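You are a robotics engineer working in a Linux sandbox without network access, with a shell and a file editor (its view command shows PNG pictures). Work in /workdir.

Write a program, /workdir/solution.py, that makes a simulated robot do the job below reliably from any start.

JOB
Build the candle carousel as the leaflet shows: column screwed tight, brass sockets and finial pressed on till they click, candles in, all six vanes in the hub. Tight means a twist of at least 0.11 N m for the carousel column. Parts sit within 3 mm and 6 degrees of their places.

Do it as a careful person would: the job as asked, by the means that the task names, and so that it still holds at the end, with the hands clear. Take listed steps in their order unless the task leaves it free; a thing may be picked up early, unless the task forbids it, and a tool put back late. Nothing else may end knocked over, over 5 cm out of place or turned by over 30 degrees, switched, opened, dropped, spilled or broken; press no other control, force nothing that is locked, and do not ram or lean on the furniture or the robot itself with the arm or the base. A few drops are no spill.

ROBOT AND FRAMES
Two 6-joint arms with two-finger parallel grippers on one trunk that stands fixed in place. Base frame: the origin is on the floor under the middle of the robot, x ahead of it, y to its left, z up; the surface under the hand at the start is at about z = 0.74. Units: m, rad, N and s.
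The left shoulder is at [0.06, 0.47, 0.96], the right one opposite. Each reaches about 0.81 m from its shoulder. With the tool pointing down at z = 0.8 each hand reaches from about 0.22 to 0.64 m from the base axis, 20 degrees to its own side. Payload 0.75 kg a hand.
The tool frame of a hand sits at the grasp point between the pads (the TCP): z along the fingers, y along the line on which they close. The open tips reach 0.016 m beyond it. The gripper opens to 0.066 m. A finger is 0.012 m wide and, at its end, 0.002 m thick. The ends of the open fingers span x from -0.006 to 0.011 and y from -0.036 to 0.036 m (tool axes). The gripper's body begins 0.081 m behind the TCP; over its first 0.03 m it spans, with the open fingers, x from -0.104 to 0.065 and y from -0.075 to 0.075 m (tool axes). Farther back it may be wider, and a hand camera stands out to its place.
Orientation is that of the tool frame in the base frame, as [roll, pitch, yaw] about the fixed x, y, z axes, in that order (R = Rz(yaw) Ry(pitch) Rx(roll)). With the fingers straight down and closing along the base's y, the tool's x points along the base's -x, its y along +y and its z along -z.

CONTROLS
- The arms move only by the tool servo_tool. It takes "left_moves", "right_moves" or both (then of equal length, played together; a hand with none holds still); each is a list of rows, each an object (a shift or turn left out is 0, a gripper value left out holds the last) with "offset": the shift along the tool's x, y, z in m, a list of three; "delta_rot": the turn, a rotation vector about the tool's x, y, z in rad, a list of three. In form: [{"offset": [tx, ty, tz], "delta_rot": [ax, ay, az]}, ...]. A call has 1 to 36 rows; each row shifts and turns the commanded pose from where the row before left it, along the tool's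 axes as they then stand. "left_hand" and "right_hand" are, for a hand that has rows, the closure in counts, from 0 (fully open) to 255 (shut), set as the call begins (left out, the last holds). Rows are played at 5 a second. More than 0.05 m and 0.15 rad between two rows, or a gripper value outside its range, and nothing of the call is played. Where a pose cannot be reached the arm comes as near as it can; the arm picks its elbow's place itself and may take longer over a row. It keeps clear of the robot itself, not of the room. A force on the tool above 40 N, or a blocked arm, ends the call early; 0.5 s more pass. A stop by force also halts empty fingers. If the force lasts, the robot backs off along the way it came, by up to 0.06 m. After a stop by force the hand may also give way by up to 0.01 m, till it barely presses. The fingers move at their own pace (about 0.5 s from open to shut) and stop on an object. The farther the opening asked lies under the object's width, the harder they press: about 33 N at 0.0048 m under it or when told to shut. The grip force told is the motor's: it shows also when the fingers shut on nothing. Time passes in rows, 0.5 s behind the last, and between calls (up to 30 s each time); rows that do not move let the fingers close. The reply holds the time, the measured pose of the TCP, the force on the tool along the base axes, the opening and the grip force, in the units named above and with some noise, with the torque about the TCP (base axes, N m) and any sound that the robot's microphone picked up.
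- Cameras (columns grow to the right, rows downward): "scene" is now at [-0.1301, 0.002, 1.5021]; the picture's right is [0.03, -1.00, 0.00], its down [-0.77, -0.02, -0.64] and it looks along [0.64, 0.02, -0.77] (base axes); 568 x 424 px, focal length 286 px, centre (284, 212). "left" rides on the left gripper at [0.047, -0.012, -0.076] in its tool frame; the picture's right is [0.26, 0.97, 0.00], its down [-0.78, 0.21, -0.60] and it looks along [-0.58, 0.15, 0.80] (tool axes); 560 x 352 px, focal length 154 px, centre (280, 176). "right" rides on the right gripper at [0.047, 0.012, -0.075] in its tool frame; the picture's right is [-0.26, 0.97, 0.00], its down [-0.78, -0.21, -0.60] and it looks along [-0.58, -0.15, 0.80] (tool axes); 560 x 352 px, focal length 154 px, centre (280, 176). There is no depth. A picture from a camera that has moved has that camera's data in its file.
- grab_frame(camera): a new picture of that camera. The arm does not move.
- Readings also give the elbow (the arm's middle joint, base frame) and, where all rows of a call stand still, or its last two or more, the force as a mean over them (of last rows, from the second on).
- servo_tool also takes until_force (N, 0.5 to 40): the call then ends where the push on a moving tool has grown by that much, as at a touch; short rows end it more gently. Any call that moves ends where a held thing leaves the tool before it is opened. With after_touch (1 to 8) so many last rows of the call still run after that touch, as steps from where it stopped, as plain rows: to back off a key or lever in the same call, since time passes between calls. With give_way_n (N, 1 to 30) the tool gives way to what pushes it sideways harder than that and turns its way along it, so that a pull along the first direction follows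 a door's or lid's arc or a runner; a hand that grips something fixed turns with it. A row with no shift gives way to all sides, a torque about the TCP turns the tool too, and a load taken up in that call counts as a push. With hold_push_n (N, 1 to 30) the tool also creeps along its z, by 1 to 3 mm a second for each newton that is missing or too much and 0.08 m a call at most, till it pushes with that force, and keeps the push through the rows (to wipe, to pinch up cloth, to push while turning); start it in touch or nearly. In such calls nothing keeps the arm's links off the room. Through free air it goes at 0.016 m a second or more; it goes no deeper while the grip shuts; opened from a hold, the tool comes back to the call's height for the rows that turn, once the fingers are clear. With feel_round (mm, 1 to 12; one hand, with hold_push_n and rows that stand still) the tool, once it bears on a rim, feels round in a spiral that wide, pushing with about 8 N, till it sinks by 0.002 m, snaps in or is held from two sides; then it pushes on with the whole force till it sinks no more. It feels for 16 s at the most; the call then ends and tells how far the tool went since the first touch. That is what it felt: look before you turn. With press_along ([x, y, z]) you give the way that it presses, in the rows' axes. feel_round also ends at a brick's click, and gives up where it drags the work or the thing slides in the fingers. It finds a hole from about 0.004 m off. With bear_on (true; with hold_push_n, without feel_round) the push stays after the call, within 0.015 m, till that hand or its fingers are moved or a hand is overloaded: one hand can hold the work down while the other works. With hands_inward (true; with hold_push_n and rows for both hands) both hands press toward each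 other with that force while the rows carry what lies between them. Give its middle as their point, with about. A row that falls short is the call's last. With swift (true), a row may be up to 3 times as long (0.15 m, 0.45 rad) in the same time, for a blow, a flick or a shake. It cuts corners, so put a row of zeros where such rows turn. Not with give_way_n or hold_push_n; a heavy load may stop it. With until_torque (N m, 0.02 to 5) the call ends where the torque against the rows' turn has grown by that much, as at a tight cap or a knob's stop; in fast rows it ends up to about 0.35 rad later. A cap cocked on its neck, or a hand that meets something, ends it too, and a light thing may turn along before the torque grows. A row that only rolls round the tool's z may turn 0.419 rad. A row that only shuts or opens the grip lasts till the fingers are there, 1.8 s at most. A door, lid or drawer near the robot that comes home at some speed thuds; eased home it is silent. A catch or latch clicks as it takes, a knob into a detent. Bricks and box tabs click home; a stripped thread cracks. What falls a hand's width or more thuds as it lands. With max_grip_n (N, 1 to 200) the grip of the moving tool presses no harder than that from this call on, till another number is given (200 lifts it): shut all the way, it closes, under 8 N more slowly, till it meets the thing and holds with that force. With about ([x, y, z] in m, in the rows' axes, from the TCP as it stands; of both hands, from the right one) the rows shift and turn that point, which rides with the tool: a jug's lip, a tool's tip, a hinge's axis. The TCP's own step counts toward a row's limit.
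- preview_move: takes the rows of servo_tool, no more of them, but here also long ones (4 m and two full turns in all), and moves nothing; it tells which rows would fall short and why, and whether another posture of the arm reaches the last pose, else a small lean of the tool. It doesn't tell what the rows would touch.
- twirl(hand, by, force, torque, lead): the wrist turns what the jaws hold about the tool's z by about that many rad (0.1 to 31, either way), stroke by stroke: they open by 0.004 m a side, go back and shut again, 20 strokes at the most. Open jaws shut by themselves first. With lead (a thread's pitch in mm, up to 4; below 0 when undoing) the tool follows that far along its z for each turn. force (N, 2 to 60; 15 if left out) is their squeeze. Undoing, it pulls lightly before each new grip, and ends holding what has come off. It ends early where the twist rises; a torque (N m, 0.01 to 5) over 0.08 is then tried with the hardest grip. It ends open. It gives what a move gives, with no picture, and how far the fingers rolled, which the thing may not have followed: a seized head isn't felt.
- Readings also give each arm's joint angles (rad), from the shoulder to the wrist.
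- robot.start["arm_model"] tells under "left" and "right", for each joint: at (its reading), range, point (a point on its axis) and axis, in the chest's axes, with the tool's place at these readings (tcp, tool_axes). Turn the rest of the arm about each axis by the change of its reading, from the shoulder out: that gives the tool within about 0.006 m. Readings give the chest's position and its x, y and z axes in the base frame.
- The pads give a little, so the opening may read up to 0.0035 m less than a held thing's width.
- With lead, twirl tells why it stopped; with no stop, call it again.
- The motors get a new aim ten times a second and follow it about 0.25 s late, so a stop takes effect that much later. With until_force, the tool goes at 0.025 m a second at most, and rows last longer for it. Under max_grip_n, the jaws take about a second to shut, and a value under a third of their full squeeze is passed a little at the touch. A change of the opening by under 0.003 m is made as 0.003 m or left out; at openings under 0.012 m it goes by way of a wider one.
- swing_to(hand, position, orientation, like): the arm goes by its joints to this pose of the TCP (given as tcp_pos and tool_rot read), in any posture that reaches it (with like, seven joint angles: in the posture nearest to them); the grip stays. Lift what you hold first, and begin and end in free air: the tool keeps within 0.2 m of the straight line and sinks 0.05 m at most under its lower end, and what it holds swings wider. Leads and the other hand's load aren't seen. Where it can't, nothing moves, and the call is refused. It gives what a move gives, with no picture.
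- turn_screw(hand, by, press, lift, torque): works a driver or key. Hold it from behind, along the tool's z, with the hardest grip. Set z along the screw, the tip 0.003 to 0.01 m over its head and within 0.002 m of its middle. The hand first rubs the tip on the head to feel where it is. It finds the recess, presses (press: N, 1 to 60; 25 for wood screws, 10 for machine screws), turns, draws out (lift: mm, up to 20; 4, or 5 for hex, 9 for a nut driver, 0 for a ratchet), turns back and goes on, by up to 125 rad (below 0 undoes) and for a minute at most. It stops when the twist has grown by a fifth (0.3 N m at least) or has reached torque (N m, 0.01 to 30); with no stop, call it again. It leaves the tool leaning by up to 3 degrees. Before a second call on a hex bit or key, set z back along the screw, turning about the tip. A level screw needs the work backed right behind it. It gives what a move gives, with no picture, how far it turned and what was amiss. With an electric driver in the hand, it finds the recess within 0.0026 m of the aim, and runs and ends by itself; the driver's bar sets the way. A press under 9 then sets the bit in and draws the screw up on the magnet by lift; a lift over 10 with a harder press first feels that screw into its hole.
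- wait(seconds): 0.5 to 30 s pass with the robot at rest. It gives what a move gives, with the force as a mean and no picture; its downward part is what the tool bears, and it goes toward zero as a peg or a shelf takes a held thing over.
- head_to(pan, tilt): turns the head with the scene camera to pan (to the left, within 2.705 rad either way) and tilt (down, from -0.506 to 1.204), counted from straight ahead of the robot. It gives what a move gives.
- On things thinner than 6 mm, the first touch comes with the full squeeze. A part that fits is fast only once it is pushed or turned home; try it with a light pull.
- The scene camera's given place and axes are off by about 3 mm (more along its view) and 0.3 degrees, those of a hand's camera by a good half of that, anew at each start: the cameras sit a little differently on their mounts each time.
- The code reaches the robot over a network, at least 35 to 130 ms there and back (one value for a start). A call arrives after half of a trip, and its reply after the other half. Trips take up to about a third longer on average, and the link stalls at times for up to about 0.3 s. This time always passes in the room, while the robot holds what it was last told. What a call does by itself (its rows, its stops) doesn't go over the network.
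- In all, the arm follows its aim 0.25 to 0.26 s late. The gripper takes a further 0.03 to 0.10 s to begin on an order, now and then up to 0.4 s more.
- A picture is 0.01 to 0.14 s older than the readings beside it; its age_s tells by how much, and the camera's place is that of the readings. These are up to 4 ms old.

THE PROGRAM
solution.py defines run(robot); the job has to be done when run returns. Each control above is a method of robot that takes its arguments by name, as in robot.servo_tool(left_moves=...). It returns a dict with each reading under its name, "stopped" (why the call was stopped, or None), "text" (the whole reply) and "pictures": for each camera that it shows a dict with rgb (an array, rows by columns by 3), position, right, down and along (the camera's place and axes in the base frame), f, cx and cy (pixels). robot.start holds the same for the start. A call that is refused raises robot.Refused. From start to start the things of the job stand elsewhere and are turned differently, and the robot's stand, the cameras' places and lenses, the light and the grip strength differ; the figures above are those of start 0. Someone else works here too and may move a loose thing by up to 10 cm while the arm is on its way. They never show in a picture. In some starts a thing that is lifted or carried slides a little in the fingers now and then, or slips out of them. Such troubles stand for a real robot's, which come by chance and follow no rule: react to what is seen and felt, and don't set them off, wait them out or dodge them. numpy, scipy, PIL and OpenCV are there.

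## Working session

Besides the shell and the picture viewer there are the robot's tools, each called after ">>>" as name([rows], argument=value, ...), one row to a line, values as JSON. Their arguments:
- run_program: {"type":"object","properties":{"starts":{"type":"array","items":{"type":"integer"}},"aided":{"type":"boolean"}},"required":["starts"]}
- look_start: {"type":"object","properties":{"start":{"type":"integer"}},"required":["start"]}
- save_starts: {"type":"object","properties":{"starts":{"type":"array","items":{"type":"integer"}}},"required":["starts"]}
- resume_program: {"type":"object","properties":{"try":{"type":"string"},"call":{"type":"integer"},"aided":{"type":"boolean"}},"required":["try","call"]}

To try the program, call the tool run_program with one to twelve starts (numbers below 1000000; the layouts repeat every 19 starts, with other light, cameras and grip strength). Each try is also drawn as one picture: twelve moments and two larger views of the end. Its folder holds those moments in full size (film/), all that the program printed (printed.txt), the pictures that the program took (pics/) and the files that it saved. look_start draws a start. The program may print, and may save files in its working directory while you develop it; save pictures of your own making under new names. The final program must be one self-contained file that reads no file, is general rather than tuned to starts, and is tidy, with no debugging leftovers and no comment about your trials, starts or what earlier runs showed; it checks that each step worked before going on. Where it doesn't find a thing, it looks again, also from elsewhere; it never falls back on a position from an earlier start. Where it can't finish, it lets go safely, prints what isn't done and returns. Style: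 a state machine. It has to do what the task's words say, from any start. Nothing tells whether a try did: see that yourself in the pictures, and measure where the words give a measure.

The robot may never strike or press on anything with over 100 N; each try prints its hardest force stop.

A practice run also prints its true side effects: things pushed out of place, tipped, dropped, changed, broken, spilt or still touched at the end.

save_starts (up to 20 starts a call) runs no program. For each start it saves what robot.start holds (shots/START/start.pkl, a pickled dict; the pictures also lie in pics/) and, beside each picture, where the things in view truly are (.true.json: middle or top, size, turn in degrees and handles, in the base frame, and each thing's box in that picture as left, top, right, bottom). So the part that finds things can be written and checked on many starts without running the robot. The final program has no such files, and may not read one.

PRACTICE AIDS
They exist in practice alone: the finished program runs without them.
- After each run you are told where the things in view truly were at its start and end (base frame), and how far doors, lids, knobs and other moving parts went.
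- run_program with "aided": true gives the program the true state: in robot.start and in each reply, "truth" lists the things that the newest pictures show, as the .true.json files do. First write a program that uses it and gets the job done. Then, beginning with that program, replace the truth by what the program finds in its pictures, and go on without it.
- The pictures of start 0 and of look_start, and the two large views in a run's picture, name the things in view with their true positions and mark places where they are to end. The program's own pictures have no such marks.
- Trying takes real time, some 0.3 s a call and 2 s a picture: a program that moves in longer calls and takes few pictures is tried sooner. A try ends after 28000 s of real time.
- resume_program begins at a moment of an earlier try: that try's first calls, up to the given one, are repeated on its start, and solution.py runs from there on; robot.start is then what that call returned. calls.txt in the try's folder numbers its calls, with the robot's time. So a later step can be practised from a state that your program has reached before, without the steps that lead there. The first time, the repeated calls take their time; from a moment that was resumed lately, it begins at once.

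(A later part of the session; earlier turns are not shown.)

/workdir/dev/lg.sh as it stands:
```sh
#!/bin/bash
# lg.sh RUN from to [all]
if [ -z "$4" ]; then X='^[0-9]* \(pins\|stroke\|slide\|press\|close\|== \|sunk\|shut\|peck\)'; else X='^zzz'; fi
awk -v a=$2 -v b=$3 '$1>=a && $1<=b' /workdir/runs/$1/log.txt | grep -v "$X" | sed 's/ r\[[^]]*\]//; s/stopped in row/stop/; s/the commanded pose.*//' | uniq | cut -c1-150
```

```bash
cd /workdir/dev; cat mb_job.py
```

```text
# ---------------------------------------------------------------- building

class Fitting:
    """How a part goes home (mm): its leading point's height in its own frame, how far above its
    seat it first meets its host and comes to rest, and from how far off it still finds its way.
    It is tried with the hand aimed `push` below it. A part that clicks has a ledge for the fingertips to press on."""

    def __init__(self, lead, touch, rest, capture, push=3, ledge=0):
        self.lead, self.touch, self.rest, self.capture = lead / 1000 * EZ, touch / 1000, rest / 1000, capture / 1000
        self.push, self.ledge, self.clicks = push / 1000, ledge / 1000, ledge > 0


FITTING = {'column': Fitting(0, 11.5, 5, 1.3), 'socket': Fitting(0, 6.2, 0, 1.3, ledge=10.3),
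           'candle': Fitting(0, 14.6, 0, 1.1), 'hub': Fitting(0, 40.3, 0, 1.8, push=7),
           'vane': Fitting(-13, 13, 0, 1.1), 'finial': Fitting(0, 10.3, 0, 1.2, push=5, ledge=21)}


def likeliest(capture, vague, misses):
    """Where about its mark a hole is best tried for, given the places where it was not."""
    step = 0.00025
    grid = (np.moveaxis(np.indices((65, 65)), 0, -1) - 32) * step
    odds = (1 + np.sum((grid @ np.linalg.inv(0.0007 ** 2 * np.eye(2) + np.outer(vague, vague))) * grid, -1) / 3) ** -2.5
    for miss in misses:
        odds *= 1 - 0.9 / (1 + (norm(grid - miss) / capture) ** 6)
    return grid.reshape(-1, 2)[ndimage.gaussian_filter(odds, 0.6 * capture / step).argmax()]


class Builder:
    """The state machine. Each state is a method that gives the next state."""

    HOVER = 0.004

    def __init__(self, robot):
        self.rng = np.random.default_rng(0)
        self.body = Body(robot, self.rng)
        self.bench, self.planner = Bench(self.body, self.rng), Planner(self.body.rig, self.body.gripper, self.rng)
        self.sited = self.tidy = self.tight = self.doubt = self.felt_home = False
        self.model = self.part = self.slot = self.leg = self.arm = self.stand = self.last_seen = self.neck = None
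        self.ghost, self.cleared, self.stuck, self.views, self.misses = [], [], [], [], []
        self.moved, self.seated, self.unseen = collections.Counter(), {}, np.zeros(3)
        self.searches, self.jams, self.attempts = 0, 0, collections.Counter()

    def run(self, state=None):
        state = state or self.survey
        for step in itertools.count():
            checkpoint(self, state)  #dev
            self.attempts[state.__name__] += 1
            if self.attempts[state.__name__] > 30 or step > 1000:
                state = self.finish
            try:
                state = state()
            except (Trouble, self.body.robot.Refused, ArithmeticError, LookupError, ValueError, cv2.error) as trouble:
                print(f'{state.__name__}: {trouble}')
                log('TROUBLE', trouble, '' if isinstance(trouble, Trouble) else __import__('traceback').format_exc())  #dev
                state = None if state == self.finish else self.recover
            if state is None:
                break
        undone = [] if self.tight else ['column']
        undone += [slot.kind for slot in self.bench.parts[2:] if slot not in self.bench.built or not self.seated.get(slot)]
        print('Not done or not sure: ' + ', '.join(undone) if undone else 'The carousel is built.')

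    def progress(self):
        self.attempts.clear()
        self.planner.renew()
        return self.choose

    def again(self, reason, times):
        """Whether to try once more for a reason; not after so many times in a row."""
        self.attempts[reason] += 1
        return self.attempts[reason] % (times + 1) > 0

    # ---- deciding

    def survey(self):
        for arm in self.body.arms.values():
            arm.resync()
            arm.follow(arm.sweep(arm.goal, self.body.waiting_posture(arm)), opening=0.03)
        self.bench.survey()
        return self.choose

    def seek(self):
        """Look for missing parts: first where one was last seen, then all over the table."""
        self.searches += 1
        if self.last_seen is not None and self.searches < 3:
            self.bench.seek(self.last_seen, 0.06 + 0.06 * self.searches, 5)
        else:
            self.bench.seek(self.bench.mat.T[:3, 3], 1.0, 12)
        return self.finish if self.bench.missing() and self.searches > 5 else self.choose

    def choose_site(self):
        """Pick a place on the mat for the foot where one arm reaches all round the carousel."""
        bench = self.bench
        places = apply(bench.mat.T, box(np.linspace(-0.085, 0.075, 17), np.arange(-0.21, 0.021, 0.01), (0,)))

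        def distances(thing):
            return cKDTree(apply(thing.T, thing.shape.skin)[:, :2]).query(places[:, :2])[0]

        places = places[np.min([distances(thing) for thing in bench.fixtures + self.stuck], 0) > 0.1]
        loose = np.array([thing.middle for thing in bench.loose])
        crowd = sum(np.clip(((0.18 if thing.kind == 'vane' else 0.135) - distances(thing)) / 0.035, 0, 1) for thing in bench.loose)
        options = []
        for arm in self.body.arms.values():
            away = (places - arm.chain.shoulder)[:, :2]
            far = np.clip((norm((loose - arm.chain.shoulder)[:, :2]) - 0.58) / 0.08, 0, 1).sum()
            cost = (np.maximum(norm(away) - 0.49, 0) / 0.03) ** 2 + crowd + 0.7 * far + 3 * norm(places - bench.foot.T[:3, 3])
            options += zip(cost, shift(places) @ turn(2, np.arctan2(away[:, 1], away[:, 0])))
        space = Space(self.body.gripper, bench.mat, bench.fixtures)
        for _, T in sorted(options, key=lambda option: option[0]):
            if self.planner.plan(bench.foot, T, space):
                log('site', mm(apply(inv(bench.mat.T), T[:3, 3])), [round(norm((T[:3, 3] - a.chain.shoulder)[:2]), 3) for a in self.body.arms.values()])  #dev
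                self.model, self.cleared = carousel(T), []
                return self.choose
        raise Trouble('the foot is out of reach')

    def room_to_be(self):
        """The room around the part in hand, with the carousel as it will stand when its turn comes, and the foot's way there."""
        way = [] if self.sited else [Thing('foot', blend(self.bench.foot.T, self.model[0].T, share)) for share in (0.25, 0.5, 0.75)]
        return Space(self.body.gripper, self.bench.mat, self.bench.things(self.part) + self.ghost + way)

    def plan(self, favour=None, rough=False):
        here = self.bench.space(self.part)
        self.leg = self.planner.plan(self.part, self.slot.T, here, self.room_to_be() if self.ghost else None, favour)
        if rough and self.leg is None:
            self.leg = self.planner.rough_plan(self.part, here, favour)
        if self.leg:
            self.arm = self.body.arms[self.leg.hand]
        log('plan', self.part.kind, 'aside' if self.ghost else '', describe(self))  #dev
        return self.leg is not None

    def from_site(self, part):
        return norm((apply(part.T, part.shape.skin) - self.model[0].T[:3, 3])[:, :2]).min()

    def in_the_way(self, part):
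        """Sets up the moving of a part if the carousel would cover it or keep the hand from it."""
        centre = self.model[0].T[:3, 3]
        rank = sum(norm(other.middle - centre) < norm(part.middle - centre) for other in self.bench.loose if other.kind == part.kind)
        self.part, self.slot = part, [slot for slot in self.model if slot.kind == part.kind][rank]
        self.ghost = self.model[:self.model.index(self.slot)]
        covered = self.from_site(part) < FOOT_RADIUS + (0.008 if self.moved[part] else 0.015)
        if covered or self.from_site(part) > 0.3 or self.moved[part]:
            return covered
        spaces = [Space(self.body.gripper, self.bench.mat, self.bench.fixtures + ghost) for ghost in (self.ghost, [])]
        with_it = self.planner.plan(part, self.slot.T, spaces[0])
        without = with_it and with_it.cost > 3 and self.planner.plan(part, self.slot.T, spaces[1])
        return not with_it or bool(without) and with_it.cost > without.cost + 3

    def clear_site(self):
        """Set aside what is in the way, bring the foot to its site, and set aside what the foot kept the hand from."""
        for part in self.bench.loose:
            if part not in self.cleared:
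                if not self.in_the_way(part):
                    self.cleared.append(part)
                elif self.moved[part] < 4 and self.plan(rough=True):
                    return self.approach
        stuck = [part for part in self.bench.loose if self.from_site(part) < FOOT_RADIUS + 0.008]
        if stuck and not self.sited:
            self.stuck += stuck
            return self.choose_site
        self.part, self.slot, self.ghost, self.tidy = self.bench.foot, self.model[0], [], self.sited
        if self.tidy:
            return self.choose
        return self.approach if self.plan() else self.choose_site

    def unchecked(self):
        return [slot for slot in self.bench.parts[2:] if slot in self.bench.built and slot not in self.seated]

    def hemmed_in(self, slot):
        """Whether the column keeps the hand from a slot, the way the foot is turned."""
        if slot.kind not in ('socket', 'candle'):
            return False
        leg = self.planner.plan(slot, slot.T, Space(self.body.gripper, self.bench.mat, self.bench.fixtures + self.bench.built))
        return leg is None or leg.cost > 2

    def choose(self):
        """Decide what comes next in the leaflet's order."""
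        bench = self.bench
        slots = bench.free_slots()
        parts = [part for part in bench.loose if slots and part.kind == slots[0].kind]
        self.tight &= bench.column in bench.built
        self.seated = {slot: sure for slot, sure in self.seated.items() if slot in bench.built}
        if self.unchecked() and not self.doubt:
            return self.review
        if self.doubt or self.tight and not slots:
            return self.inspect
        if bench.missing() and (self.searches < 3 or not parts):
            return self.seek
        if not self.tidy:
            return self.clear_site if self.model else self.choose_site
        near = self.body.nearest(bench.foot).chain.shoulder
        slots = sorted((slot for slot in slots if slot.kind == slots[0].kind), key=lambda slot: -norm(slot.middle - near))
        if bench.column in bench.built and (not self.tight or any(map(self.hemmed_in, slots)) and self.again('hemmed in', 2)):
            return self.straddle
        parts.sort(key=lambda part: (part is not self.part) * norm(part.middle - bench.foot.middle))
        self.ghost = []
        for rough, self.slot, self.part in itertools.product((False, True), slots[:2], parts):
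            if self.plan(rough=rough):
                return self.approach
        raise Trouble(f'no way to take a {self.slot.kind}')

    # ---- taking

    def approach(self):
        """Look at the part from close by, and plan its grip anew on what is seen."""
        bench, arm, part, before = self.bench, self.arm, self.part, self.part.T @ self.leg.grip
        space = bench.space()
        marks = apply(before, Gripper.TIP + box(*[(-0.012, 0.012)] * 2, (-0.005,)))
        self.views = self.body.look_from(arm, glances(arm, space, before @ shift(0, 0, -0.03), marks, 3, self.rng), space)
        if not self.views:
            raise Trouble('no room to look at it')
        if not bench.refit(part, self.views):
            return self.lose(part.middle)
        if not self.plan(before, rough=part is not bench.foot):
            return self.choose
        move = inv(before) @ part.T @ self.leg.grip
        alike_ = self.arm is arm and norm(move[:3, 3]) < 0.025 and norm(rotvec(move)) < 0.7
        return self.grasp if alike_ or self.attempts['approach'] % 3 == 0 else self.approach

    def lose(self, place):
        """Forget the part, to look for it anew: near a place if one is given, else everywhere."""
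        self.last_seen, self.searches = place, 0
        if self.part is self.bench.foot:
            self.bench.built[:1], self.doubt = [self.part], True
        elif self.part in self.bench.loose:
            self.bench.loose.remove(self.part)
        return self.choose

    def grasp(self):
        bench, arm, part, leg = self.bench, self.arm, self.part, self.leg
        tool = part.T @ leg.grip
        self.body.travel(arm, arm.chain.inverse(tool @ shift(0, 0, -Planner.BACK)), bench.space(), opening=leg.opening)
        arm.ease(tool @ shift(0, 0, -0.02), tool @ shift(0, 0, -0.008))
        view = arm.look()
        fit = refine(part.shape, part.T, self.views + [view], bench.around(part), reach=(2, 1.5, 1.2), spread=(0.002, 0.015))
        own = refine(part.shape, fit.T, [view], bench.around(part), reach=(1.5,), spread=(1e-4, 0.002))
        log('close', round(fit.score, 2), round(own.score, 2), change(part.T, fit.T, part.shape))  #dev
        note('close', [view], [(part.shape, fit.T)])  #dev
        if own.score < 0.3 and own.seen > 15 and self.again('unclear', 1):
            arm.glide(tool @ shift(0, 0, -Planner.BACK))
            return self.approach
        miss = arm.settle(fit.T @ leg.grip, within=(0.001, 0.001, 0.025), tries=7)
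        if norm(miss[:3]) > 0.0025 and self.again('missed', 2):
            log('MISSED', mm(miss[:3]), arm.force)  #dev
            self.back_off()
            return self.approach
        off = inv(arm.T) @ fit.T @ leg.grip
        arm.rest(6, opening=0, max_grip_n=HANDLING[part.kind].squeeze)
        log('shut', mm(miss[:3]), 'width', mm(arm.opening), mm(leg.width))  #dev
        if arm.empty or not (leg.rough or -0.004 < arm.opening - leg.width < 0.0015):
            raise Trouble(f'the fingers did not close on the {part.kind} as meant')
        arm.load = part.shape, shift(apply(off, Gripper.TIP) * [1, 0, 1]) @ turn(1, rotvec(off)[1]) @ shift(-Gripper.TIP) @ inv(leg.grip)
        arm.pace, arm.heard, self.misses, self.unseen = HANDLING[part.kind].pace, '', [], np.zeros(3)
        (bench.built if part is bench.foot else bench.loose).remove(part)
        return self.lift

    def lift(self):
        """Draw the gripped part up, by steps if it may stand in a hole. If it sticks, let go to take it anew."""
        arm, part, start, heavy = self.arm, self.part, self.arm.T, self.part is self.bench.foot
        most, stuck = 7.5 + 3 * heavy + 2 * self.jams, False
        for drawn in shift(0, 0, np.array([0.005, 0.011, 0.018] if part.kind in RACK_PLACES else [])) @ start:
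            with contextlib.suppress(Trouble):
                arm.settle(drawn, arm.load[1][:3, 3], (0.001, 0.0025, 0.02), tries=3)
            stuck = -arm.force[2] > most or arm.T[2, 3] < drawn[2, 3] - 0.006
            if stuck:
                break
        else:
            arm.glide(shift(0, 0, HANDLING[part.kind].rise) @ start, 0.008, rest=2)
        log('lift', mm(arm.T[:3, 3] - start[:3, 3]), arm.force)  #dev
        if not arm.empty and (stuck or -arm.force[2] > most):
            log('JAM')  #dev
            self.jams += 1
            arm.glide(start, 0.008, rest=2)
< truncated lines 273-365 >
...not views:
            raise Trouble('no room to look at its place')
        self.check_grip(views[-1])
        if not bench.refit_built(self.slot.host, views) or bench.shows(self.slot, views):
            bench.refind_carousel()
            return self.mount
        if norm(apply(goal, self.slot.shape.middle) - self.slot.middle) > 0.012:
            return self.mount
        goal = alike(self.slot.T, goal, self.slot.shape.order)
        self.body.travel(arm, arm.chain.inverse(rise @ goal @ inv(arm.load[1])), bench.space())
        if self.feel_for(goal):
            return self.release
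        arm.glide(shift(0, 0, rise[2, 3] - fitting.touch - self.HOVER) @ arm.T, 0.01)
        return self.mount

    def feel_for(self, goal):
        """Lower the held part at one likely spot after another till it goes in; false if it has not."""
        arm, slot, fitting = self.arm, self.slot, FITTING[self.slot.kind]
        vague = np.cross(arm.T[:3, 1], EZ)[:2] * (0.0005 + 0.012 * norm(apply(arm.load[1], fitting.lead) - Gripper.TIP))
        arm.ease(shift(0, 0, fitting.touch + 0.008) @ goal @ inv(arm.load[1]))
        for _ in range(3 if fitting.clicks else 5):
            held = arm.load[1]
            point, mark = apply(held, fitting.lead), apply(goal, fitting.lead) + fitting.touch * EZ
            misses = [apply(tool, point)[:2] for tried, tool in self.misses if tried is slot]
            aim, way = np.r_[likeliest(fitting.capture, vague, misses), fitting.touch], arm.rates(point)[:3, 1]
            arm.settle(shift(aim + self.HOVER * way / way[2]) @ goal @ inv(held), point)
            reached = arm.sink(point, mark[2] - 0.0045, self.HOVER + 0.0025, fitting.push) - mark
            log('peck', mm(aim[:2]), mm(reached), 'tool', mm(reached * [1, 1, 0] @ arm.T[:3, :3]))  #dev
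            if (self.press_home if slot.kind == 'socket' else self.slide_home)(shift(*reached[:2], 0) @ goal):
                return True
            self.misses.append((slot, shift(-mark) @ arm.T))
            arm.lift(apply(arm.load[1], fitting.lead), mark[2] + max(reached[2], 0) + self.HOVER)
            arm.anchor()
            view = arm.look()
            self.check_grip(view, 0.0012)
            if not turned_like(arm.load[1], held, 0.07):
                break
            point = apply(arm.load[1], fitting.lead)
            too_high = apply(self.misses[-1][1], point)[2]
            if slot.kind in ('column', 'candle', 'vane') and abs(too_high) < 0.004:
                self.check_depth(point, too_high)
            if slot.kind == 'vane':
                self.bench.follow_spin(slot.host, view)
                goal = slot.T
        return False

    def slide_home(self, goal):
        """Take a part that has been lowered on to its seat; false if it has not found its way."""
        arm, fitting = self.arm, FITTING[self.slot.kind]
        tool, point, seat = goal @ inv(arm.load[1]), apply(arm.load[1], fitting.lead), apply(goal, fitting.lead)[2]
        height = apply(arm.T, point)[2] - seat
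        if height > fitting.touch - 0.003:
            return False
        while height > fitting.rest + 0.007:
            level = max(height - 0.008, fitting.rest + 0.004)
            arm.settle(shift(0, 0, level) @ tool, point, (0.001, 0.002, 0.03), tries=2)
            height = apply(arm.T, point)[2] - seat
            log('slide', mm(level), mm(apply(arm.T, point) - apply(tool, point)), arm.force)  #dev
            if height > level + 0.005:
                break
        height = arm.sink(point, seat + fitting.rest - 0.001)[2] - seat
        log('sunk', mm(height), arm.force)  #dev
        if self.slot.kind == 'vane' and height > 0.0025:
            self.check_grip(arm.look(), 0.003)
            height = apply(arm.T @ arm.load[1], fitting.lead)[2] - seat
        return fitting.clicks or height < max(fitting.touch - 0.0075, fitting.rest + 0.0015)

    def press_home(self, goal):
        """Let the fingertips slide down on to a socket's flange, and press; false if it stays on top of its pin."""
        arm, (shape, held), ledge = self.arm, self.arm.load, FITTING['socket'].ledge * EZ
        arm.rest(2, max_grip_n=6)
        arm.press(apply(goal @ inv(held), Gripper.TIP) * [1, 1, 0] + apply(goal, ledge) * EZ, 30)
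        if arm.heard or apply(arm.T, Gripper.TIP)[2] < apply(goal, ledge)[2] + 0.0025:
            return True
        arm.rest(4, max_grip_n=200)
        arm.load = shape, shift((Gripper.TIP - apply(held, ledge)) * EZ) @ held
        return False

    def release(self):
        slot, foot = self.slot, self.bench.foot
        self.bench.built.append(slot)
        T = self.let_go()
        self.felt_home = T[2, 3] < slot.T[2, 3] + 0.002
        if slot.kind == 'hub':
            slot.place = alike(slot.place, inv(slot.host.T) @ T, 0)
        if self.arm.heard and FITTING[slot.kind].clicks:
            self.seated[slot], foot.place = True, shift(*(T[:2, 3] - slot.T[:2, 3]), 0) @ foot.T
        self.back_off()
        self.stand = self.arm.T
        return self.check

    def review(self):
        """Get ready to check a part that has been found on the carousel."""
        slot = self.slot = self.unchecked()[0]
        self.seated[slot], leg = False, self.planner.plan(slot, slot.T, self.bench.space(slot))
        if not (leg and leg.final):
            return self.choose
        self.leg, self.arm, self.stand = leg, self.body.arms[leg.hand], leg.target @ leg.grip @ shift(0, 0, -Planner.BACK)
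        self.arm.heard, self.felt_home = '', False
        return self.check

    def check(self):
        """See that the part stays in its place with the fingers off."""
        bench, arm, slot, fitting = self.bench, self.arm, self.slot, FITTING[self.slot.kind]
        space = bench.space()
        views = self.body.look_from(arm, glances(arm, space, self.stand, apply(slot.T, slot.shape.probes[0][::6]), 2, self.rng), space)
        views = views or [arm.look()]
        if slot.kind not in ('column', 'finial'):
            bench.refit_built(slot if slot.kind == 'hub' else slot.host, views)
        expected = shift(0, 0, fitting.rest) @ slot.T
        fit = max((refine(slot.shape, shift(0, 0, height) @ expected, views, bench.around(slot), reach=(4, 3, 2, 1.5, 1.2), spread=(0.003, 0.06))
                   for height in np.arange(0, fitting.touch - fitting.rest, 0.004)), key=lambda fit: fit.score - 5 * fit.T[2, 3])
        log('check', slot.kind, round(fit.score, 2), round(fit.seen), change(expected, fit.T, slot.shape), arm.heard, truth(slot))  #dev
        note('check', views, [(slot.shape, fit.T)])  #dev
        self.part, off = Thing(slot.kind, fit.T), fit.T[:3, 3] - expected[:3, 3]
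        there = fit.score > 0.3 and norm(off[:2]) < 0.004
        if fitting.clicks:
            home = arm.heard or there and self.attempts['reseat'] > 1 and off[2] < 0.0022
        else:
            home = there and off[2] < (0.0036 if self.felt_home else 0.0022)
        if home:
            self.seated[slot] = True
            return self.progress()
        if not there:
            bench.refind_carousel()
            if slot not in bench.built:
                return self.lose(slot.middle)
        if self.again('unseated', 3 if fitting.clicks else 2):
            return self.reseat if there else self.check
        if there and not fitting.clicks:
            bench.built.remove(slot)
            bench.loose.append(self.part)
            return self.choose
        self.seated[slot] = False
        return self.progress()

    def reseat(self):
        """Press home a part that sits high or askew in its place."""
        arm, slot, leg, fitting = self.arm, self.slot, self.leg, FITTING[self.slot.kind]
        order, lean = slot.shape.order or 48, unit(self.part.T[:3, 2] * [1, 1, 0])
        poses = shift(self.part.T[:3, 3] - slot.T[:3, 3]) @ slot.T @ turn(2, 2 * np.pi * np.arange(order) / order)
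        T = self.planner.target(slot.kind, arm, leg, self.bench.space(slot), poses, -0.3 * abs((poses @ leg.grip)[:, :3, 1] @ lean))
        if T is None:
            raise Trouble(f'no room to press the {slot.kind}')
        tool, opening = T @ leg.grip, leg.opening
        if slot.kind == 'finial':
            tool, opening = shift(0, 0, T[2, 3] + fitting.ledge + 0.003 - apply(tool, Gripper.TIP)[2]) @ tool, 0.009
        self.body.travel(arm, arm.chain.inverse(tool @ shift(0, 0, -Planner.BACK)), self.bench.space(), opening=opening)
        arm.ease(tool @ shift(0, 0, -0.02), tool @ shift(0, 0, -0.008))
        arm.settle(tool, within=(0.0006, 0.001, 0.02))
        if slot.kind != 'finial':
            arm.rest(8, opening=0, max_grip_n=6)
        log('reseat', mm(arm.opening), abs(tool[:3, 1] @ lean), truth(slot))  #dev
        with contextlib.suppress(Trouble):
            arm.press(apply(tool, Gripper.TIP), 30 if fitting.clicks else 7)
        arm.rest(4, opening=leg.opening, max_grip_n=200)
        self.felt_home = True
        self.back_off()
        return self.check

    # ---- screwing

    def on_column(self, height, roll=-2.6):
        """The tool pose on the column's axis at a height, with the wrist at a roll."""
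        chain = self.arm.chain
        return chain.forward(np.r_[chain.inverse(self.bench.column.T @ hand_pose(height * EZ))[:5], chain.side * roll])

    def straddle(self):
        """Find the column by sight, and lower the open fingers round its neck."""
        bench, column, space = self.bench, self.bench.column, self.bench.space()
        arm = self.arm = self.body.nearest(column)
        above = self.on_column(0.215)
        views = self.body.look_from(arm, glances(arm, space, above, apply(column.T, ring(0.012, 0.12, 6)), 3, self.rng), space)
        fit = refine(column.shape, shift(0, 0, 0.003) @ column.T, views, bench.around(column), reach=(6, 4, 3, 2, 1.5, 1.2),
                     spread=(0.004, 0.004, 0.004, 0.02, 0.02, 0.1))
        log('column', round(fit.score, 2), change(column.T, fit.T, column.shape))  #dev
        note('column', views, [(column.shape, fit.T)])  #dev
        if fit.score < 0.35:
            bench.refind_carousel()
            return self.choose
        bench.foot.place = shift(*(fit.T[:2, 3] - column.T[:2, 3]), 0) @ bench.foot.T
        self.body.travel(arm, arm.chain.inverse(above), space, opening=0.046)
        self.neck = 0.11 + fit.T[2, 3] - column.T[2, 3]
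        arm.ease(*(self.on_column(self.neck + height) for height in (0.05, 0.025, 0.003)))
        return self.turn_foot if self.tight else self.screw

    def take_column(self, height, squeeze):
        self.arm.settle(self.on_column(height), np.zeros(3), (0.0007, 0.002, 0.02))
        self.arm.rest(6, opening=0, max_grip_n=squeeze)
        if not 0.018 < self.arm.opening < 0.029:
            raise Trouble('the fingers did not close on the column')

    def screw(self):
        """Turn the column down, stroke by stroke, till the twist has risen and stays up."""
        arm, height, twists = self.arm, self.neck, [0.03]
        for stroke in range(9):
            self.take_column(height, 24 if stroke < 6 else 200)
            roll, high = -2.6, 0
            while roll < 2.79 and high < 3:
                roll = min(2.8, roll + (0.25 if high else 0.6 if stroke > 2 else 1.35))
                height = arm.T[2, 3] - self.bench.column.T[2, 3]
                arm.roll(self.on_column(height, roll), 6)
                twist = (arm.reply[arm.hand + '_wrist_torque'][2] + arm.rest()[arm.hand + '_wrist_torque'][2]) / 2
                rise = twist - min(np.median(twists), 0.05)
                high = 3 if rise > 0.22 else high + 1 if rise > 0.13 else 0
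                twists.append(twist)
            log('stroke', stroke, mm(height), mm(arm.opening), mm(arm.T[:2, 3] - self.bench.column.T[:2, 3]), np.round(twists[-9:], 2))  #dev
            arm.nudge(np.zeros(6), rest=1)
            arm.rest(3, opening=0.044)
            self.tight = high == 3
            if self.tight:
                break
            height = max(0.11, height)
            arm.follow(arm.sweep(arm.goal, arm.chain.inverse(self.on_column(height + 0.002))))
            arm.resync()
        arm.glide(shift(0, 0, 0.1) @ arm.T, 0.015)
        self.bench.refind_carousel()
        return self.progress() if self.tight else self.choose

    def turn_foot(self):
        """Turn the carousel on a little by its column, the way that keeps it tight."""
        bench, arm = self.bench, self.arm
        self.take_column(self.neck, 24)
        arm.roll(self.on_column(self.neck, -2.0), 0)
        arm.rest(3, opening=0.044)
        arm.glide(shift(0, 0, 0.1) @ arm.T, 0.015)
        bench.foot.place = bench.foot.T @ turn(2, -0.5)
        bench.refind_carousel()
        return self.choose

    # ---- ending

    def inspect(self):
        """See that everything is still on the carousel."""
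        self.doubt, count = False, len(self.bench.built)
        self.bench.refind_carousel()
        if len(self.bench.built) < count:
            self.last_seen, self.searches = self.bench.foot.middle, 0
        return self.finish if self.tight and not self.bench.free_slots() + self.unchecked() else self.choose

    def recover(self):
        """After a mishap: get clear, and carry on with the part if it is still held."""
        arm, self.doubt = self.body.busy, self.sited
        if arm is None or self.model is None and not self.bench.loose:
            return self.choose if self.bench.loose else self.survey
        arm.resync()
        if arm.load:
            arm.rest(5, opening=0)
            final = self.leg.final and self.part is not self.bench.foot
            arrived = final and norm(apply(arm.T, arm.load[1][:3, 3]) - self.slot.T[:3, 3]) < FITTING[self.slot.kind].touch + 0.008
            if arrived and (arm.heard or arm.empty):
                return self.release
            if not arm.empty:
                with contextlib.suppress(Trouble):
                    arm.glide(shift(0, 0, 0.6 * HANDLING[self.part.kind].rise) @ arm.T, 0.01)
                arm.rest(2, max_grip_n=HANDLING[self.part.kind].squeeze)
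                return self.mount if final else self.set_down
        elif self.leg and self.part in self.bench.things():
            self.planner.shun(self.leg, self.part.T)
        dropped, arm.load = arm.load, None
        arm.rest(3, opening=min(max(arm.opening, self.leg.width if dropped else 0) + 0.012, Gripper.WIDEST), max_grip_n=200)
        with contextlib.suppress(Trouble):
            arm.glide(arm.T @ shift(0, 0, -0.03), 0.01)
        if dropped:
            return self.lose(apply(arm.T, Gripper.TIP))
        return self.lose(None) if self.part in self.bench.loose and not self.again('in vain', 1) else self.choose

    def finish(self):
        """Put down what is still held, and take the hand out of the way."""
        if self.arm and self.arm.load:
            self.leg.target = None
            self.set_down()
        self.body.park(self.bench.space())


def run(robot):
    Builder(robot).run()
```

```bash
cd /workdir/dev; sed -n 270,368p mb_job.py; cat m6_arm.py
```

```text
            log('JAM')  #dev
            self.jams += 1
            arm.glide(start, 0.008, rest=2)
            self.let_go()
            self.leave()
            return self.approach
        self.check_grip(arm.look())
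        return self.mount if self.leg.final and not heavy else self.set_down

    def check_grip(self, view, least=0.0):
        """Follow any sliding of the held part between the fingers, beyond a least distance."""
        arm, shape, held = self.arm, self.arm.load[0], shift(-self.unseen) @ self.arm.load[1]
        if arm.empty:
            raise Trouble(f'the {self.part.kind} has left the fingers')
        lens = copy.copy(view)
        lens.T, lens.hiders = arm.seat, []
        fit = find_held(shape, held, lens, -arm.T[2, :3])
        log('held', round(fit.score, 2), round(fit.seen), change(held, fit.T, shape), 'w', mm(arm.opening), truth(Thing(self.part.kind, arm.T @ fit.T)))  #dev
        note('held', [lens], [(shape, fit.T), (shape, held)])  #dev
        if fit.score > 0.35 and norm(apply(fit.T, shape.corners) - apply(held, shape.corners)).max() > least:
            arm.load = shape, shift(self.unseen) @ fit.T

    def check_depth(self, point, too_high):
        """A point of the held part has touched down too high by reckoning. The camera is least sure
        of how far off the part is, so it is taken to lie farther along the line of sight."""
        arm, (shape, held) = self.arm, self.arm.load
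        ray = unit((point - arm.seat[:3, 3]) * [1, 0, 1])
        rise = arm.T[2, :3] @ ray
        slide = -too_high * rise / (rise ** 2 + 0.15) * ray
        self.unseen, arm.load = self.unseen + slide, (shape, shift(slide) @ held)
        log('depth', mm(too_high), mm(self.unseen))  #dev

    # ---- putting

    def let_go(self):
        arm = self.arm
        arm.nudge(np.zeros(6), rest=1)
        T = arm.T @ arm.load[1]
        arm.rest(4, opening=self.leg.opening, max_grip_n=200)
        arm.load = None
        return T

    def back_off(self):
        self.arm.glide(self.arm.T @ shift(0, 0, -Planner.BACK), 0.01)

    def leave(self):
        (self.bench.built if self.part is self.bench.foot else self.bench.loose).insert(0, self.part)
        self.back_off()

    def set_down(self):
        """Put the held part on the mat: where it was planned, else wherever there is room."""
        bench, arm, part, leg = self.bench, self.arm, self.part, self.leg
        space = bench.space()
        target = None if leg.target is None else self.planner.target(part.kind, arm, leg, space, leg.target[None])
        if target is None and part is not bench.foot:
            target, leg.tipping = self.planner.spot(part, self.slot.T, arm, leg, self.room_to_be()), np.eye(4)
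        if target is None:
            target = part.T
        self.body.travel(arm, arm.chain.inverse(shift(0, 0, HANDLING[part.kind].rise) @ target @ inv(arm.load[1])), space, rest=2)
        self.check_grip(arm.look())
        tool = target @ inv(arm.load[1])
        arm.ease(shift(0, 0, 0.011) @ tool, shift(0, 0, 0.004) @ tool)
        arm.settle(shift(0, 0, 0.003) @ tool, within=(0.004, 0.002, 0.025), tries=4)
        end = arm.sink(Gripper.TIP, apply(tool, Gripper.TIP)[2] - 0.0005)
        log('down', mm(end - apply(tool, Gripper.TIP)))  #dev
        part.place = shift(*(self.let_go()[:2, 3] - target[:2, 3]), 0) @ target @ leg.tipping
        self.moved[part] += 1
        self.leave()
        if part is bench.foot:
            self.sited = leg.target is not None
            return self.progress()
        return self.progress() if self.ghost and not leg.rough else self.choose

    def aim(self, space):
        """The pose in which the held part is to be mounted: in its slot, else in another free one. None if there is none."""
        bench, order = self.bench, self.slot.shape.order or 48
        for self.slot in [self.slot] + [slot for slot in bench.parts if slot.kind == self.slot.kind]:
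            if self.slot in bench.built or self.slot.host not in bench.built:
                continue
            goal = self.planner.target(self.slot.kind, self.arm, self.leg, space, self.slot.T @ turn(2, 2 * np.pi * np.arange(order) / order))
            if goal is not None:
                return goal
        return None

    def mount(self):
        """Find the held part's place by sight, then feel for it."""
        bench, arm, fitting = self.bench, self.arm, FITTING[self.slot.kind]
        space, rise = bench.space(), shift(0, 0, HANDLING[self.slot.kind].rise)
        goal = self.aim(space)
        if goal is None or self.attempts['mount'] % 4 == 0 or norm(self.unseen) > 0.0035:
            self.planner.shun(self.leg, self.leg.target)
            self.leg.target, self.leg.final = None, False
            return self.set_down
        marks = apply(goal, fitting.lead + fitting.touch * EZ + ring(0.009, 0, 6))
        views = self.body.look_from(arm, glances(arm, space, rise @ goal @ inv(arm.load[1]), marks, 3, self.rng), space)
        if not views:
            raise Trouble('no room to look at its place')
        self.check_grip(views[-1])
        if not bench.refit_built(self.slot.host, views) or bench.shows(self.slot, views):

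# -------------------------------------------------------------------- arms

class Trouble(Exception):
    """A step did not go as it was meant to."""


class Arm:
    """Moves one arm in true joint angles, allowing for reading errors and the joints' play."""

    STIFFNESS = np.array([43.0, 265.0, 227.0, 60.0, 60.0, 10.0])
    SCATTER = np.array([0.7, 3.0, 4.0, 2.0, 2.5, 2.0]) / 1000
    PLAY = np.array([[-2.3, -24.4, -13.5, -2.3, -3, -2], [2.3, -0.8, -1.5, 2.3, 3, 2]]) / 1000
    JOINT_SETS = np.array(list(itertools.product((0, 1), repeat=6)))

    def __init__(self, robot, hand, rig, gripper):
        self.robot, self.hand, self.rig, self.gripper = robot, hand, rig, gripper
        self.chain = rig.chain[hand]
        self.heading, self.lag, self.heard = np.zeros(6), np.zeros(6), ''
        self.depths, self.sample, self.load, self.pace = {}, robot.start['pictures'][hand], None, 1.0
        self.note(robot.start)
        self.aim, self.goal = read_pose(robot.start, hand), self.q

    def note(self, reply):
        self.reply = reply
        self.heard += ''.join(word for word in ('snap', 'click') if word in reply.get('text', ''))
        self.readings = read_joints(reply, self.hand)
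        self.opening = reply[self.hand + '_gripper_width']
        self.force = np.array(reply.get(self.hand + '_mean force', reply[self.hand + '_ft_force']))
        return reply

    @property
    def T(self):
        return self.chain.correction(self.readings) @ read_pose(self.reply, self.hand)

    @property
    def q(self):
        rough = self.readings + self.chain.offsets(self.readings)
        fine = self.chain.inverse_near(self.T, rough)
        return fine if np.all(abs(fine - rough) < 0.01) else rough

    @property
    def play(self):
        """The least and the most that the joints' aims can differ from them while they stay at rest."""
        return self.PLAY - np.outer([0.028, 0.006], np.eye(6)[1]) * max(np.sin(self.goal[1] + 0.2), 0)

    @property
    def empty(self):
        return self.opening < 0.004

    @property
    def seat(self):
        return self.chain.seat @ pose(self.chain.error[6:9], self.chain.error[9:12])

    def lens(self, picture=None):
        """A view of this hand's camera that knows what the fingers now hide."""
        view = View(self.hand, picture or self.sample, self.readings, round(self.opening / 5e-4) * 5e-4)
        if view.opening not in self.depths:
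            self.depths = dict(list(self.depths.items())[-5:])
            self.depths[view.opening] = self.gripper.finger_depths(view, self.seat)
        view.near = self.depths[view.opening]
        return view

    def look(self):
        view = self.lens(self.robot.grab_frame(camera=self.hand)['pictures'][self.hand])
        view.T, view.hiders = self.rig.true_camera(view), [(self.load[0], self.T @ self.load[1])] if self.load else []
        return view

    def rows(self, aims):
        """Rows that take the commanded pose through these true joint angles."""
        if not np.all(self.chain.allowed(aims, -0.05)):
            raise Trouble('a pose is out of reach')
        rows = []
        for T in self.chain.forward(aims - self.chain.offsets(aims)):
            start = self.aim
            count = int(max(norm(T[:3, 3] - start[:3, 3]) / 0.048, norm(rotvec(T @ inv(start))) / 0.147)) + 1
            for k in range(count):
                step = inv(self.aim) @ blend(start, T, (k + 1) / count)
                offset, spin = step[:3, 3].round(4), rotvec(step).round(3)
                self.aim = self.aim @ pose(offset, spin)
                rows.append({'offset': offset.tolist(), 'delta_rot': spin.tolist()})
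        return rows

    def send(self, rows, opening=None, **options):
        if opening is not None:
            options[self.hand + '_hand'] = int(np.clip(np.interp(opening, [0, 0.0015, 0.066], [255, 252, 0]), 0, 255))
        for first in range(0, len(rows), 36):
            self.note(self.robot.servo_tool(**{self.hand + '_moves': rows[first:first + 36]}, **options))
            if self.reply['stopped']:
                self.aim, self.goal = read_pose(self.reply, self.hand), self.q
                raise Trouble(self.reply['stopped'])
        return self.reply

    def rest(self, count=1, **options):
        return self.send([{'offset': [0, 0, 0]}] * count, **options)

    def follow(self, path, trim=0.0, rest=0, **options):
        """Run along true joint angles through free air, leading each joint by its play."""
        aims = []
        for q in path:
            self.heading, self.goal = np.where(abs(q - self.goal) > 0.0015, np.sign(q - self.goal), self.heading), q
            self.lag = self.play.mean(0) + 0.45 * self.heading * np.ptp(self.play, axis=0) + trim
            aims.append(q + self.lag)
        return self.send(self.rows(np.array(aims)) + [{'offset': [0, 0, 0]}] * rest, **options)

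    def line(self, A, B, step=0.02):
        """True joint angles along the straight way between two poses."""
        count = int(max(norm(B[:3, 3] - A[:3, 3]) / step, norm(rotvec(B @ inv(A))) / 0.12)) + 1
        return self.chain.inverse(np.array([blend(A, B, (k + 1) / count) for k in range(count)]))

    def sweep(self, a, b):
        """True joint angles along the straight way between two postures."""
        fine = a + np.linspace(0, 1, 41)[:, None] * (b - a)
        T = self.chain.forward(fine)
        cost = np.maximum(norm(np.diff(T[:, :3, 3], axis=0)) / 0.04, norm(rotvec(T[1:] @ inv(T[:-1]))) / 0.135)
        cost = np.r_[0, np.cumsum(np.maximum(cost, abs(b - a).max() / 40 / 0.16) + 1e-9)] / (self.pace if self.load else 1)
        count = int(cost[-1]) + 1
        return a + np.interp(np.arange(1, count + 1) / count * cost[-1], cost, np.linspace(0, 1, 41))[:, None] * (b - a)

    def glide(self, T, step=0.02, **options):
        return self.follow(self.line(self.chain.forward(self.goal), T, step), **options)

    def ease(self, *poses):
        """Glide from pose to pose, making up each time for what was missed the time before."""
        self.anchor()
        trim = 0.0
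        for T in poses:
            self.glide(T, 0.012, trim=trim, rest=2)
            trim = trim + 0.8 * np.clip(self.goal - self.q, -0.02, 0.02)

    def rates(self, point):
        """How a point of the tool frame moves and turns with each joint (6 x 6)."""
        T, moved = self.chain.forward(self.q), self.chain.forward(self.q + 1e-6 * np.eye(6))
        return np.c_[apply(moved, point) - apply(T, point), rotvec(moved @ inv(T))].T / 1e-6

    def nudge(self, change, lead=0.0, rest=2):
        """Change some joints a little; the others get aims in the middle of their play, which holds them."""
        before, heading = self.q, np.sign(change)
        self.lag = self.play.mean(0) + 0.5 * heading * np.ptp(self.play, axis=0)
        aim = before + change + self.lag + lead
        self.send(self.rows(aim[None]) + [{'offset': [0, 0, 0]}] * rest)
        self.goal, self.heading = self.q, heading
        return self.q - before

    def settle(self, T, point=Gripper.TIP, within=(0.0004, 0.0012, 0.015), tries=14):
        """Bring a point of the tool frame onto its mark at T, within (across, up, turn)."""
        weight, leads = 1 / np.repeat(within, (2, 1, 3)), np.zeros((3, 6))
        for attempt in range(tries + 1):
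            miss = np.r_[apply(T, point) - apply(self.T, point), rotvec(T @ inv(self.T))] * weight
            if max(norm(miss[:2]), abs(miss[2]), norm(miss[3:])) < 1 + 0.1 * attempt:
                break
            if norm(self.force) > 20:
                raise Trouble('the hand has met something')
            if attempt == tries:
                break
            if attempt % 5 == 4:
                self.anchor()
            J = self.rates(point) * weight[:, None] * self.SCATTER
            options = J * self.JOINT_SETS[:, None]
            across = np.swapaxes(options, 1, 2)
            changes = np.linalg.solve(across @ options + 0.003 * np.eye(6), (across @ miss)[..., None])[..., 0]
            cost = norm(changes @ J.T - miss) ** 2 + 0.003 * norm(changes) ** 2 + 0.3 * self.JOINT_SETS @ np.sum(J * J, 0)
            change = (changes * self.JOINT_SETS)[1 + cost[1:].argmin()] * self.SCATTER
            ways = np.sign(change).astype(int), np.arange(6)
            short = change - self.nudge(change, leads[ways])
            leads[ways] += 0.3 * (change != 0) * np.clip(short, -3 * self.SCATTER, 3 * self.SCATTER)
        return miss / weight

    def sink(self, point, level, first=0.0025, push=0.003):
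        """Lower a point of the tool frame by the shoulder alone, to a level or till it trails its aim by `push`. Gives its place."""
        aim = height = apply(self.T, point)[2]
        steps = itertools.chain([first], itertools.repeat(0.0025))
        while height > level + 0.0005 and height - aim < push:
            aim = max(min(aim, height) - next(steps), level - push - 0.0001)
            self.nudge(np.eye(6)[1] * (aim - height) / self.rates(point)[2, 1])
            height = apply(self.T, point)[2]
        return apply(self.T, point)

    def lift(self, point, level):
        """Raise a point of the tool frame to a level by the shoulder alone."""
        for extra in (0.0005, 0.0015, 0.003, 0.005):
            short = level - apply(self.T, point)[2]
            if short > 0.0005:
                self.nudge(np.eye(6)[1] * (short + extra) / self.rates(point)[2, 1])

    def steer(self, aim, steps, rest):
        """Take the joints' aims evenly from where they are to new ones."""
        before = self.chain.inverse_near(self.aim, self.readings)
        before = before + self.chain.offsets(before)
        self.send(self.rows(np.linspace(before, aim, steps + 1)[1:]) + [{'offset': [0, 0, 0]}] * rest)

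    def bear(self, T, force=(0, 0, 0), point=Gripper.TIP, steps=2, rest=1):
        """Go on to T with the lag that the joints now have, bearing on a point with a force."""
        q = self.chain.inverse(T)
        rates = (apply(self.chain.forward(q + 1e-5 * np.eye(6)), point) - apply(T, point)) / 1e-5
        self.steer(q + self.lag + rates @ np.asarray(force, float) / self.STIFFNESS, steps, rest)
        self.goal = q

    def press(self, axis, most):
        """Press down harder and harder, keeping the fingertips over a point: up to a force, or less after a click."""
        T = self.T
        for force in (5, 10, 15, 20, 24, 28, 31, 34, 37, 40):
            drift = apply(self.T, Gripper.TIP) - axis
            T = shift(*(-0.6 * drift[:2]), self.T[2, 3] - T[2, 3]) @ T
            self.bear(T, -force * EZ, rest=2)
            log('press', force, mm(apply(self.T, Gripper.TIP) - axis), self.force, mm(self.opening), deg(angle_between(self.T[:3, 2], -EZ)), self.heard)  #dev
            if max(norm(self.force), 0.76 * force) > (0.7 * most if self.heard else most):
                break
        self.nudge(np.zeros(6), rest=1)

    def roll(self, T, force):
        """Turn the wrist on to a pose while bearing down with a force."""
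        q = self.chain.inverse(T)
        aim = q + self.play.mean(0)
        aim[1] = q[1] + self.play[1, 1] - force * self.rates(np.zeros(3))[2, 1] / self.STIFFNESS[1]
        self.steer(aim, 4, 2)
        self.goal = self.q

    def resync(self):
        """Start afresh from where the arm is."""
        self.goal = self.q
        q = self.q + self.play.mean(0)
        self.aim = self.chain.forward(q - self.chain.offsets(q))
        self.anchor()

    def anchor(self):
        """Set the commanded pose outright, since a long chain of relative rows lets it wander."""
        with contextlib.suppress(self.robot.Refused):
            self.note(self.robot.swing_to(hand=self.hand, position=self.aim[:3, 3].tolist(),
                                          orientation=Rotation.from_matrix(self.aim[:3, :3]).as_euler('xyz').tolist(),
                                          like=np.insert(self.readings, 2, 0).tolist()))
```

```bash
cd /workdir/dev; grep -n "site" ../runs/054_start88/log.txt | head; ./lg.sh 054_start88 1700 1790 all | cut -c1-260 | tail -90
```

```text
8:65 == choose_site 317s
9:65 site [-45. -190.  0.] [(0.741), (0.499)]
11:65 == clear_site 317s
26:93 == clear_site socket 384s
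41:126 == clear_site socket 435s
56:155 == clear_site finial 498s
71:187 == clear_site foot 563s
1702 close 0.6 0.55 d[0.  0. -0.2]
1705 shut [-0.4 -0.3 -1.1] width 15.0 15.2
1705 == lift finial 3733s
1706 lift [-1.1 -0.3 36.2] [-1.25 -0.32 -3.67]
1707 held 0.5 34 d[-0. -0. -0.3] w 15.0 
1707 == set_down finial 3736s
1709 held 0.53 34 d[-0.1 -0. -0.3] w 15.0 
1713 down [-1.6 -0.6 -0.5]
1716 == choose finial 3753s
1716 plan finial 2.9 w15.2 R0@[93 -262]t0(2.0) R0(0.9)
1716 == approach finial 3754s
1722 refit finial [(1.4), (1.4)] d[-0.5 0.9 -0.3]
1722 plan finial 1.9 w15.2 R0@[92 -261]t0(1.0) R0(0.9)
1722 == grasp finial 3762s
1727 close 0.6 0.69 d[-0.1 -0. -0.4]
1731 shut [-0.3 0.  1. ] width 14.8 15.2
1731 == lift finial 3775s
1732 lift [-1.3 -1. 37.1] [-0.85 -0.77 -3.09]
1733 held 0.6 33 d[0.1 -0. -0.2] w 14.8 
1733 == mount finial 3778s
1733 route slope 0.1
1739 held 0.66 33 d[0.1 0. -0.3] w 14.8 
1739 built column 0.59 50 d[0. 0.4 0.2] TRUE d[2.2 -0.6 1.6] tilt 0/0
1739 audit finial False 0.2 171 d[0.8 0.4 0.1] 
1745 peck [0. 0.] [0.6 0.1 -4.8] tool [0.1 0.6 -0. ]
1747 sunk 3.8 [-8.1 -7.14 1.95]
1747 == release finial 3839s
1750 == check finial 3845s
1754 check finial 0.56 111 d[0.6 0.4 3.4] 
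1754 == reseat finial 3848s
1754 TROUBLE a pose is out of reach 
1754 == recover finial 3848s
1757 == choose finial 3851s
1757 == inspect finial 3851s
1769 mat 0.44 616 d[0.5 0.4 -0. ]
1769 built foot 0.44 1137 d[-0.5 -0.2 0.2] TRUE d[2.7 -0.5 1.1] tilt 0/0 yaw 89/179
1769 built hub 0.44 286 d[0.8 -0.3 -0.3] TRUE d[1.8 -0.2 1.2] tilt 0/0 yaw 3/122
1769 align vane 0.59 451 0.4
1769 audit finial True 0.43 321 d[-0.2 0.4 1.5] 
1769 audit vane True 0.5 398 d[-0.4 0.4 1. ] TRUE d[2.7 0.1 1.2] tilt 2/3 yaw 63/63
1769 audit vane True 0.6 446 d[-0.1 -0.1 1.5] TRUE d[2.9 -0.5 1.2] tilt 2/3 yaw 3/3
1769 audit vane True 0.56 484 d[-0.1 -0.1 1.1] TRUE d[2. -0.7 1.2] tilt 2/3 yaw -57/-57
1769 audit vane True 0.55 512 d[-0.6 -0.2 1.3] TRUE d[1.9 -0.4 1.2] tilt 2/3 yaw -117/-117
1769 audit vane True 0.59 505 d[-0.8 0.3 1.6] TRUE d[1.8 0.1 1.2] tilt 2/3 yaw -177/-177
1769 audit vane True 0.49 417 d[-0.9 0.2 1.2] TRUE d[1.6 0.4 1.2] tilt 2/3 yaw 123/123
1769 audit candle True 0.65 111 d[-1.2 0.3 0.6] TRUE d[2. 0.3 1.4] tilt 0/0
1769 audit candle True 0.63 102 d[-0.8 1.  0.2] TRUE d[2.3 -0.3 1.4] tilt 0/0
1769 audit candle True 0.64 90 d[0.1 0.6 0.1] TRUE d[1.7 0.3 1.4] tilt 0/0
1769 audit candle True 0.68 86 d[-0.8 -0.2 0.3] TRUE d[2.4 -0.  1.4] tilt 0/0
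1769 == choose finial 3883s
1769 == review finial 3883s
1769 == check finial 3883s
1774 check finial 0.6 97 d[0.2 1.4 6. ] 
1774 == reseat finial 3901s
1774 TROUBLE a pose is out of reach 
1774 == recover finial 3901s
1777 == choose finial 3904s
1777 == inspect finial 3904s
1790 mat 0.46 757 d[0.5 0.4 0. ]
1790 built foot 0.46 967 d[-0.6 0.4 0.8] TRUE d[2.4 -0.6 1.1] tilt 0/0 yaw 89/179
1790 built hub 0.53 246 d[0.5 -0.4 -0.3] TRUE d[2. -0.2 1.2] tilt 0/0 yaw 3/123
1790 align vane 0.63 447 0.2
1790 audit finial True 0.49 327 d[0.2 0.1 2.2] 
1790 audit vane True 0.51 484 d[0.1 0.2 1.7] TRUE d[3. -0.1 1.2] tilt 2/3 yaw 63/63
1790 audit vane True 0.63 517 d[0.1 -0.2 1.4] TRUE d[3. -0.7 1.2] tilt 2/3 yaw 3/3
1790 audit vane True 0.64 444 d[0.2 -0.  1.7] TRUE d[2. -0.9 1.2] tilt 2/3 yaw -57/-57
1790 audit vane True 0.58 492 d[-0.1 -0.3 1.9] TRUE d[1.9 -0.4 1.2] tilt 2/3 yaw -117/-117
1790 audit vane True 0.59 568 d[-0.3 0.3 1.3] TRUE d[1.9 0.3 1.2] tilt 2/3 yaw -177/-177
1790 audit vane True 0.56 507 d[-0.3 -0.  2. ] TRUE d[1.9 0.4 1.2] tilt 2/3 yaw 123/123
1790 audit candle True 0.59 84 d[-0.2 0.3 -0.2] TRUE d[2.3 0.5 1.4] tilt 0/0
1790 audit candle True 0.65 77 d[-0.6 1.  0.5] TRUE d[2.7 -0.6 1.4] tilt 0/0
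1790 audit candle True 0.7 62 d[-0.8 0.3 0.1] TRUE d[1.6 0.1 1.4] tilt 0/0
1790 audit candle True 0.72 86 d[-0.8 0.1 -0. ] TRUE d[2.3 0.1 1.4] tilt 0/0
1790 == finish finial 3930s
```

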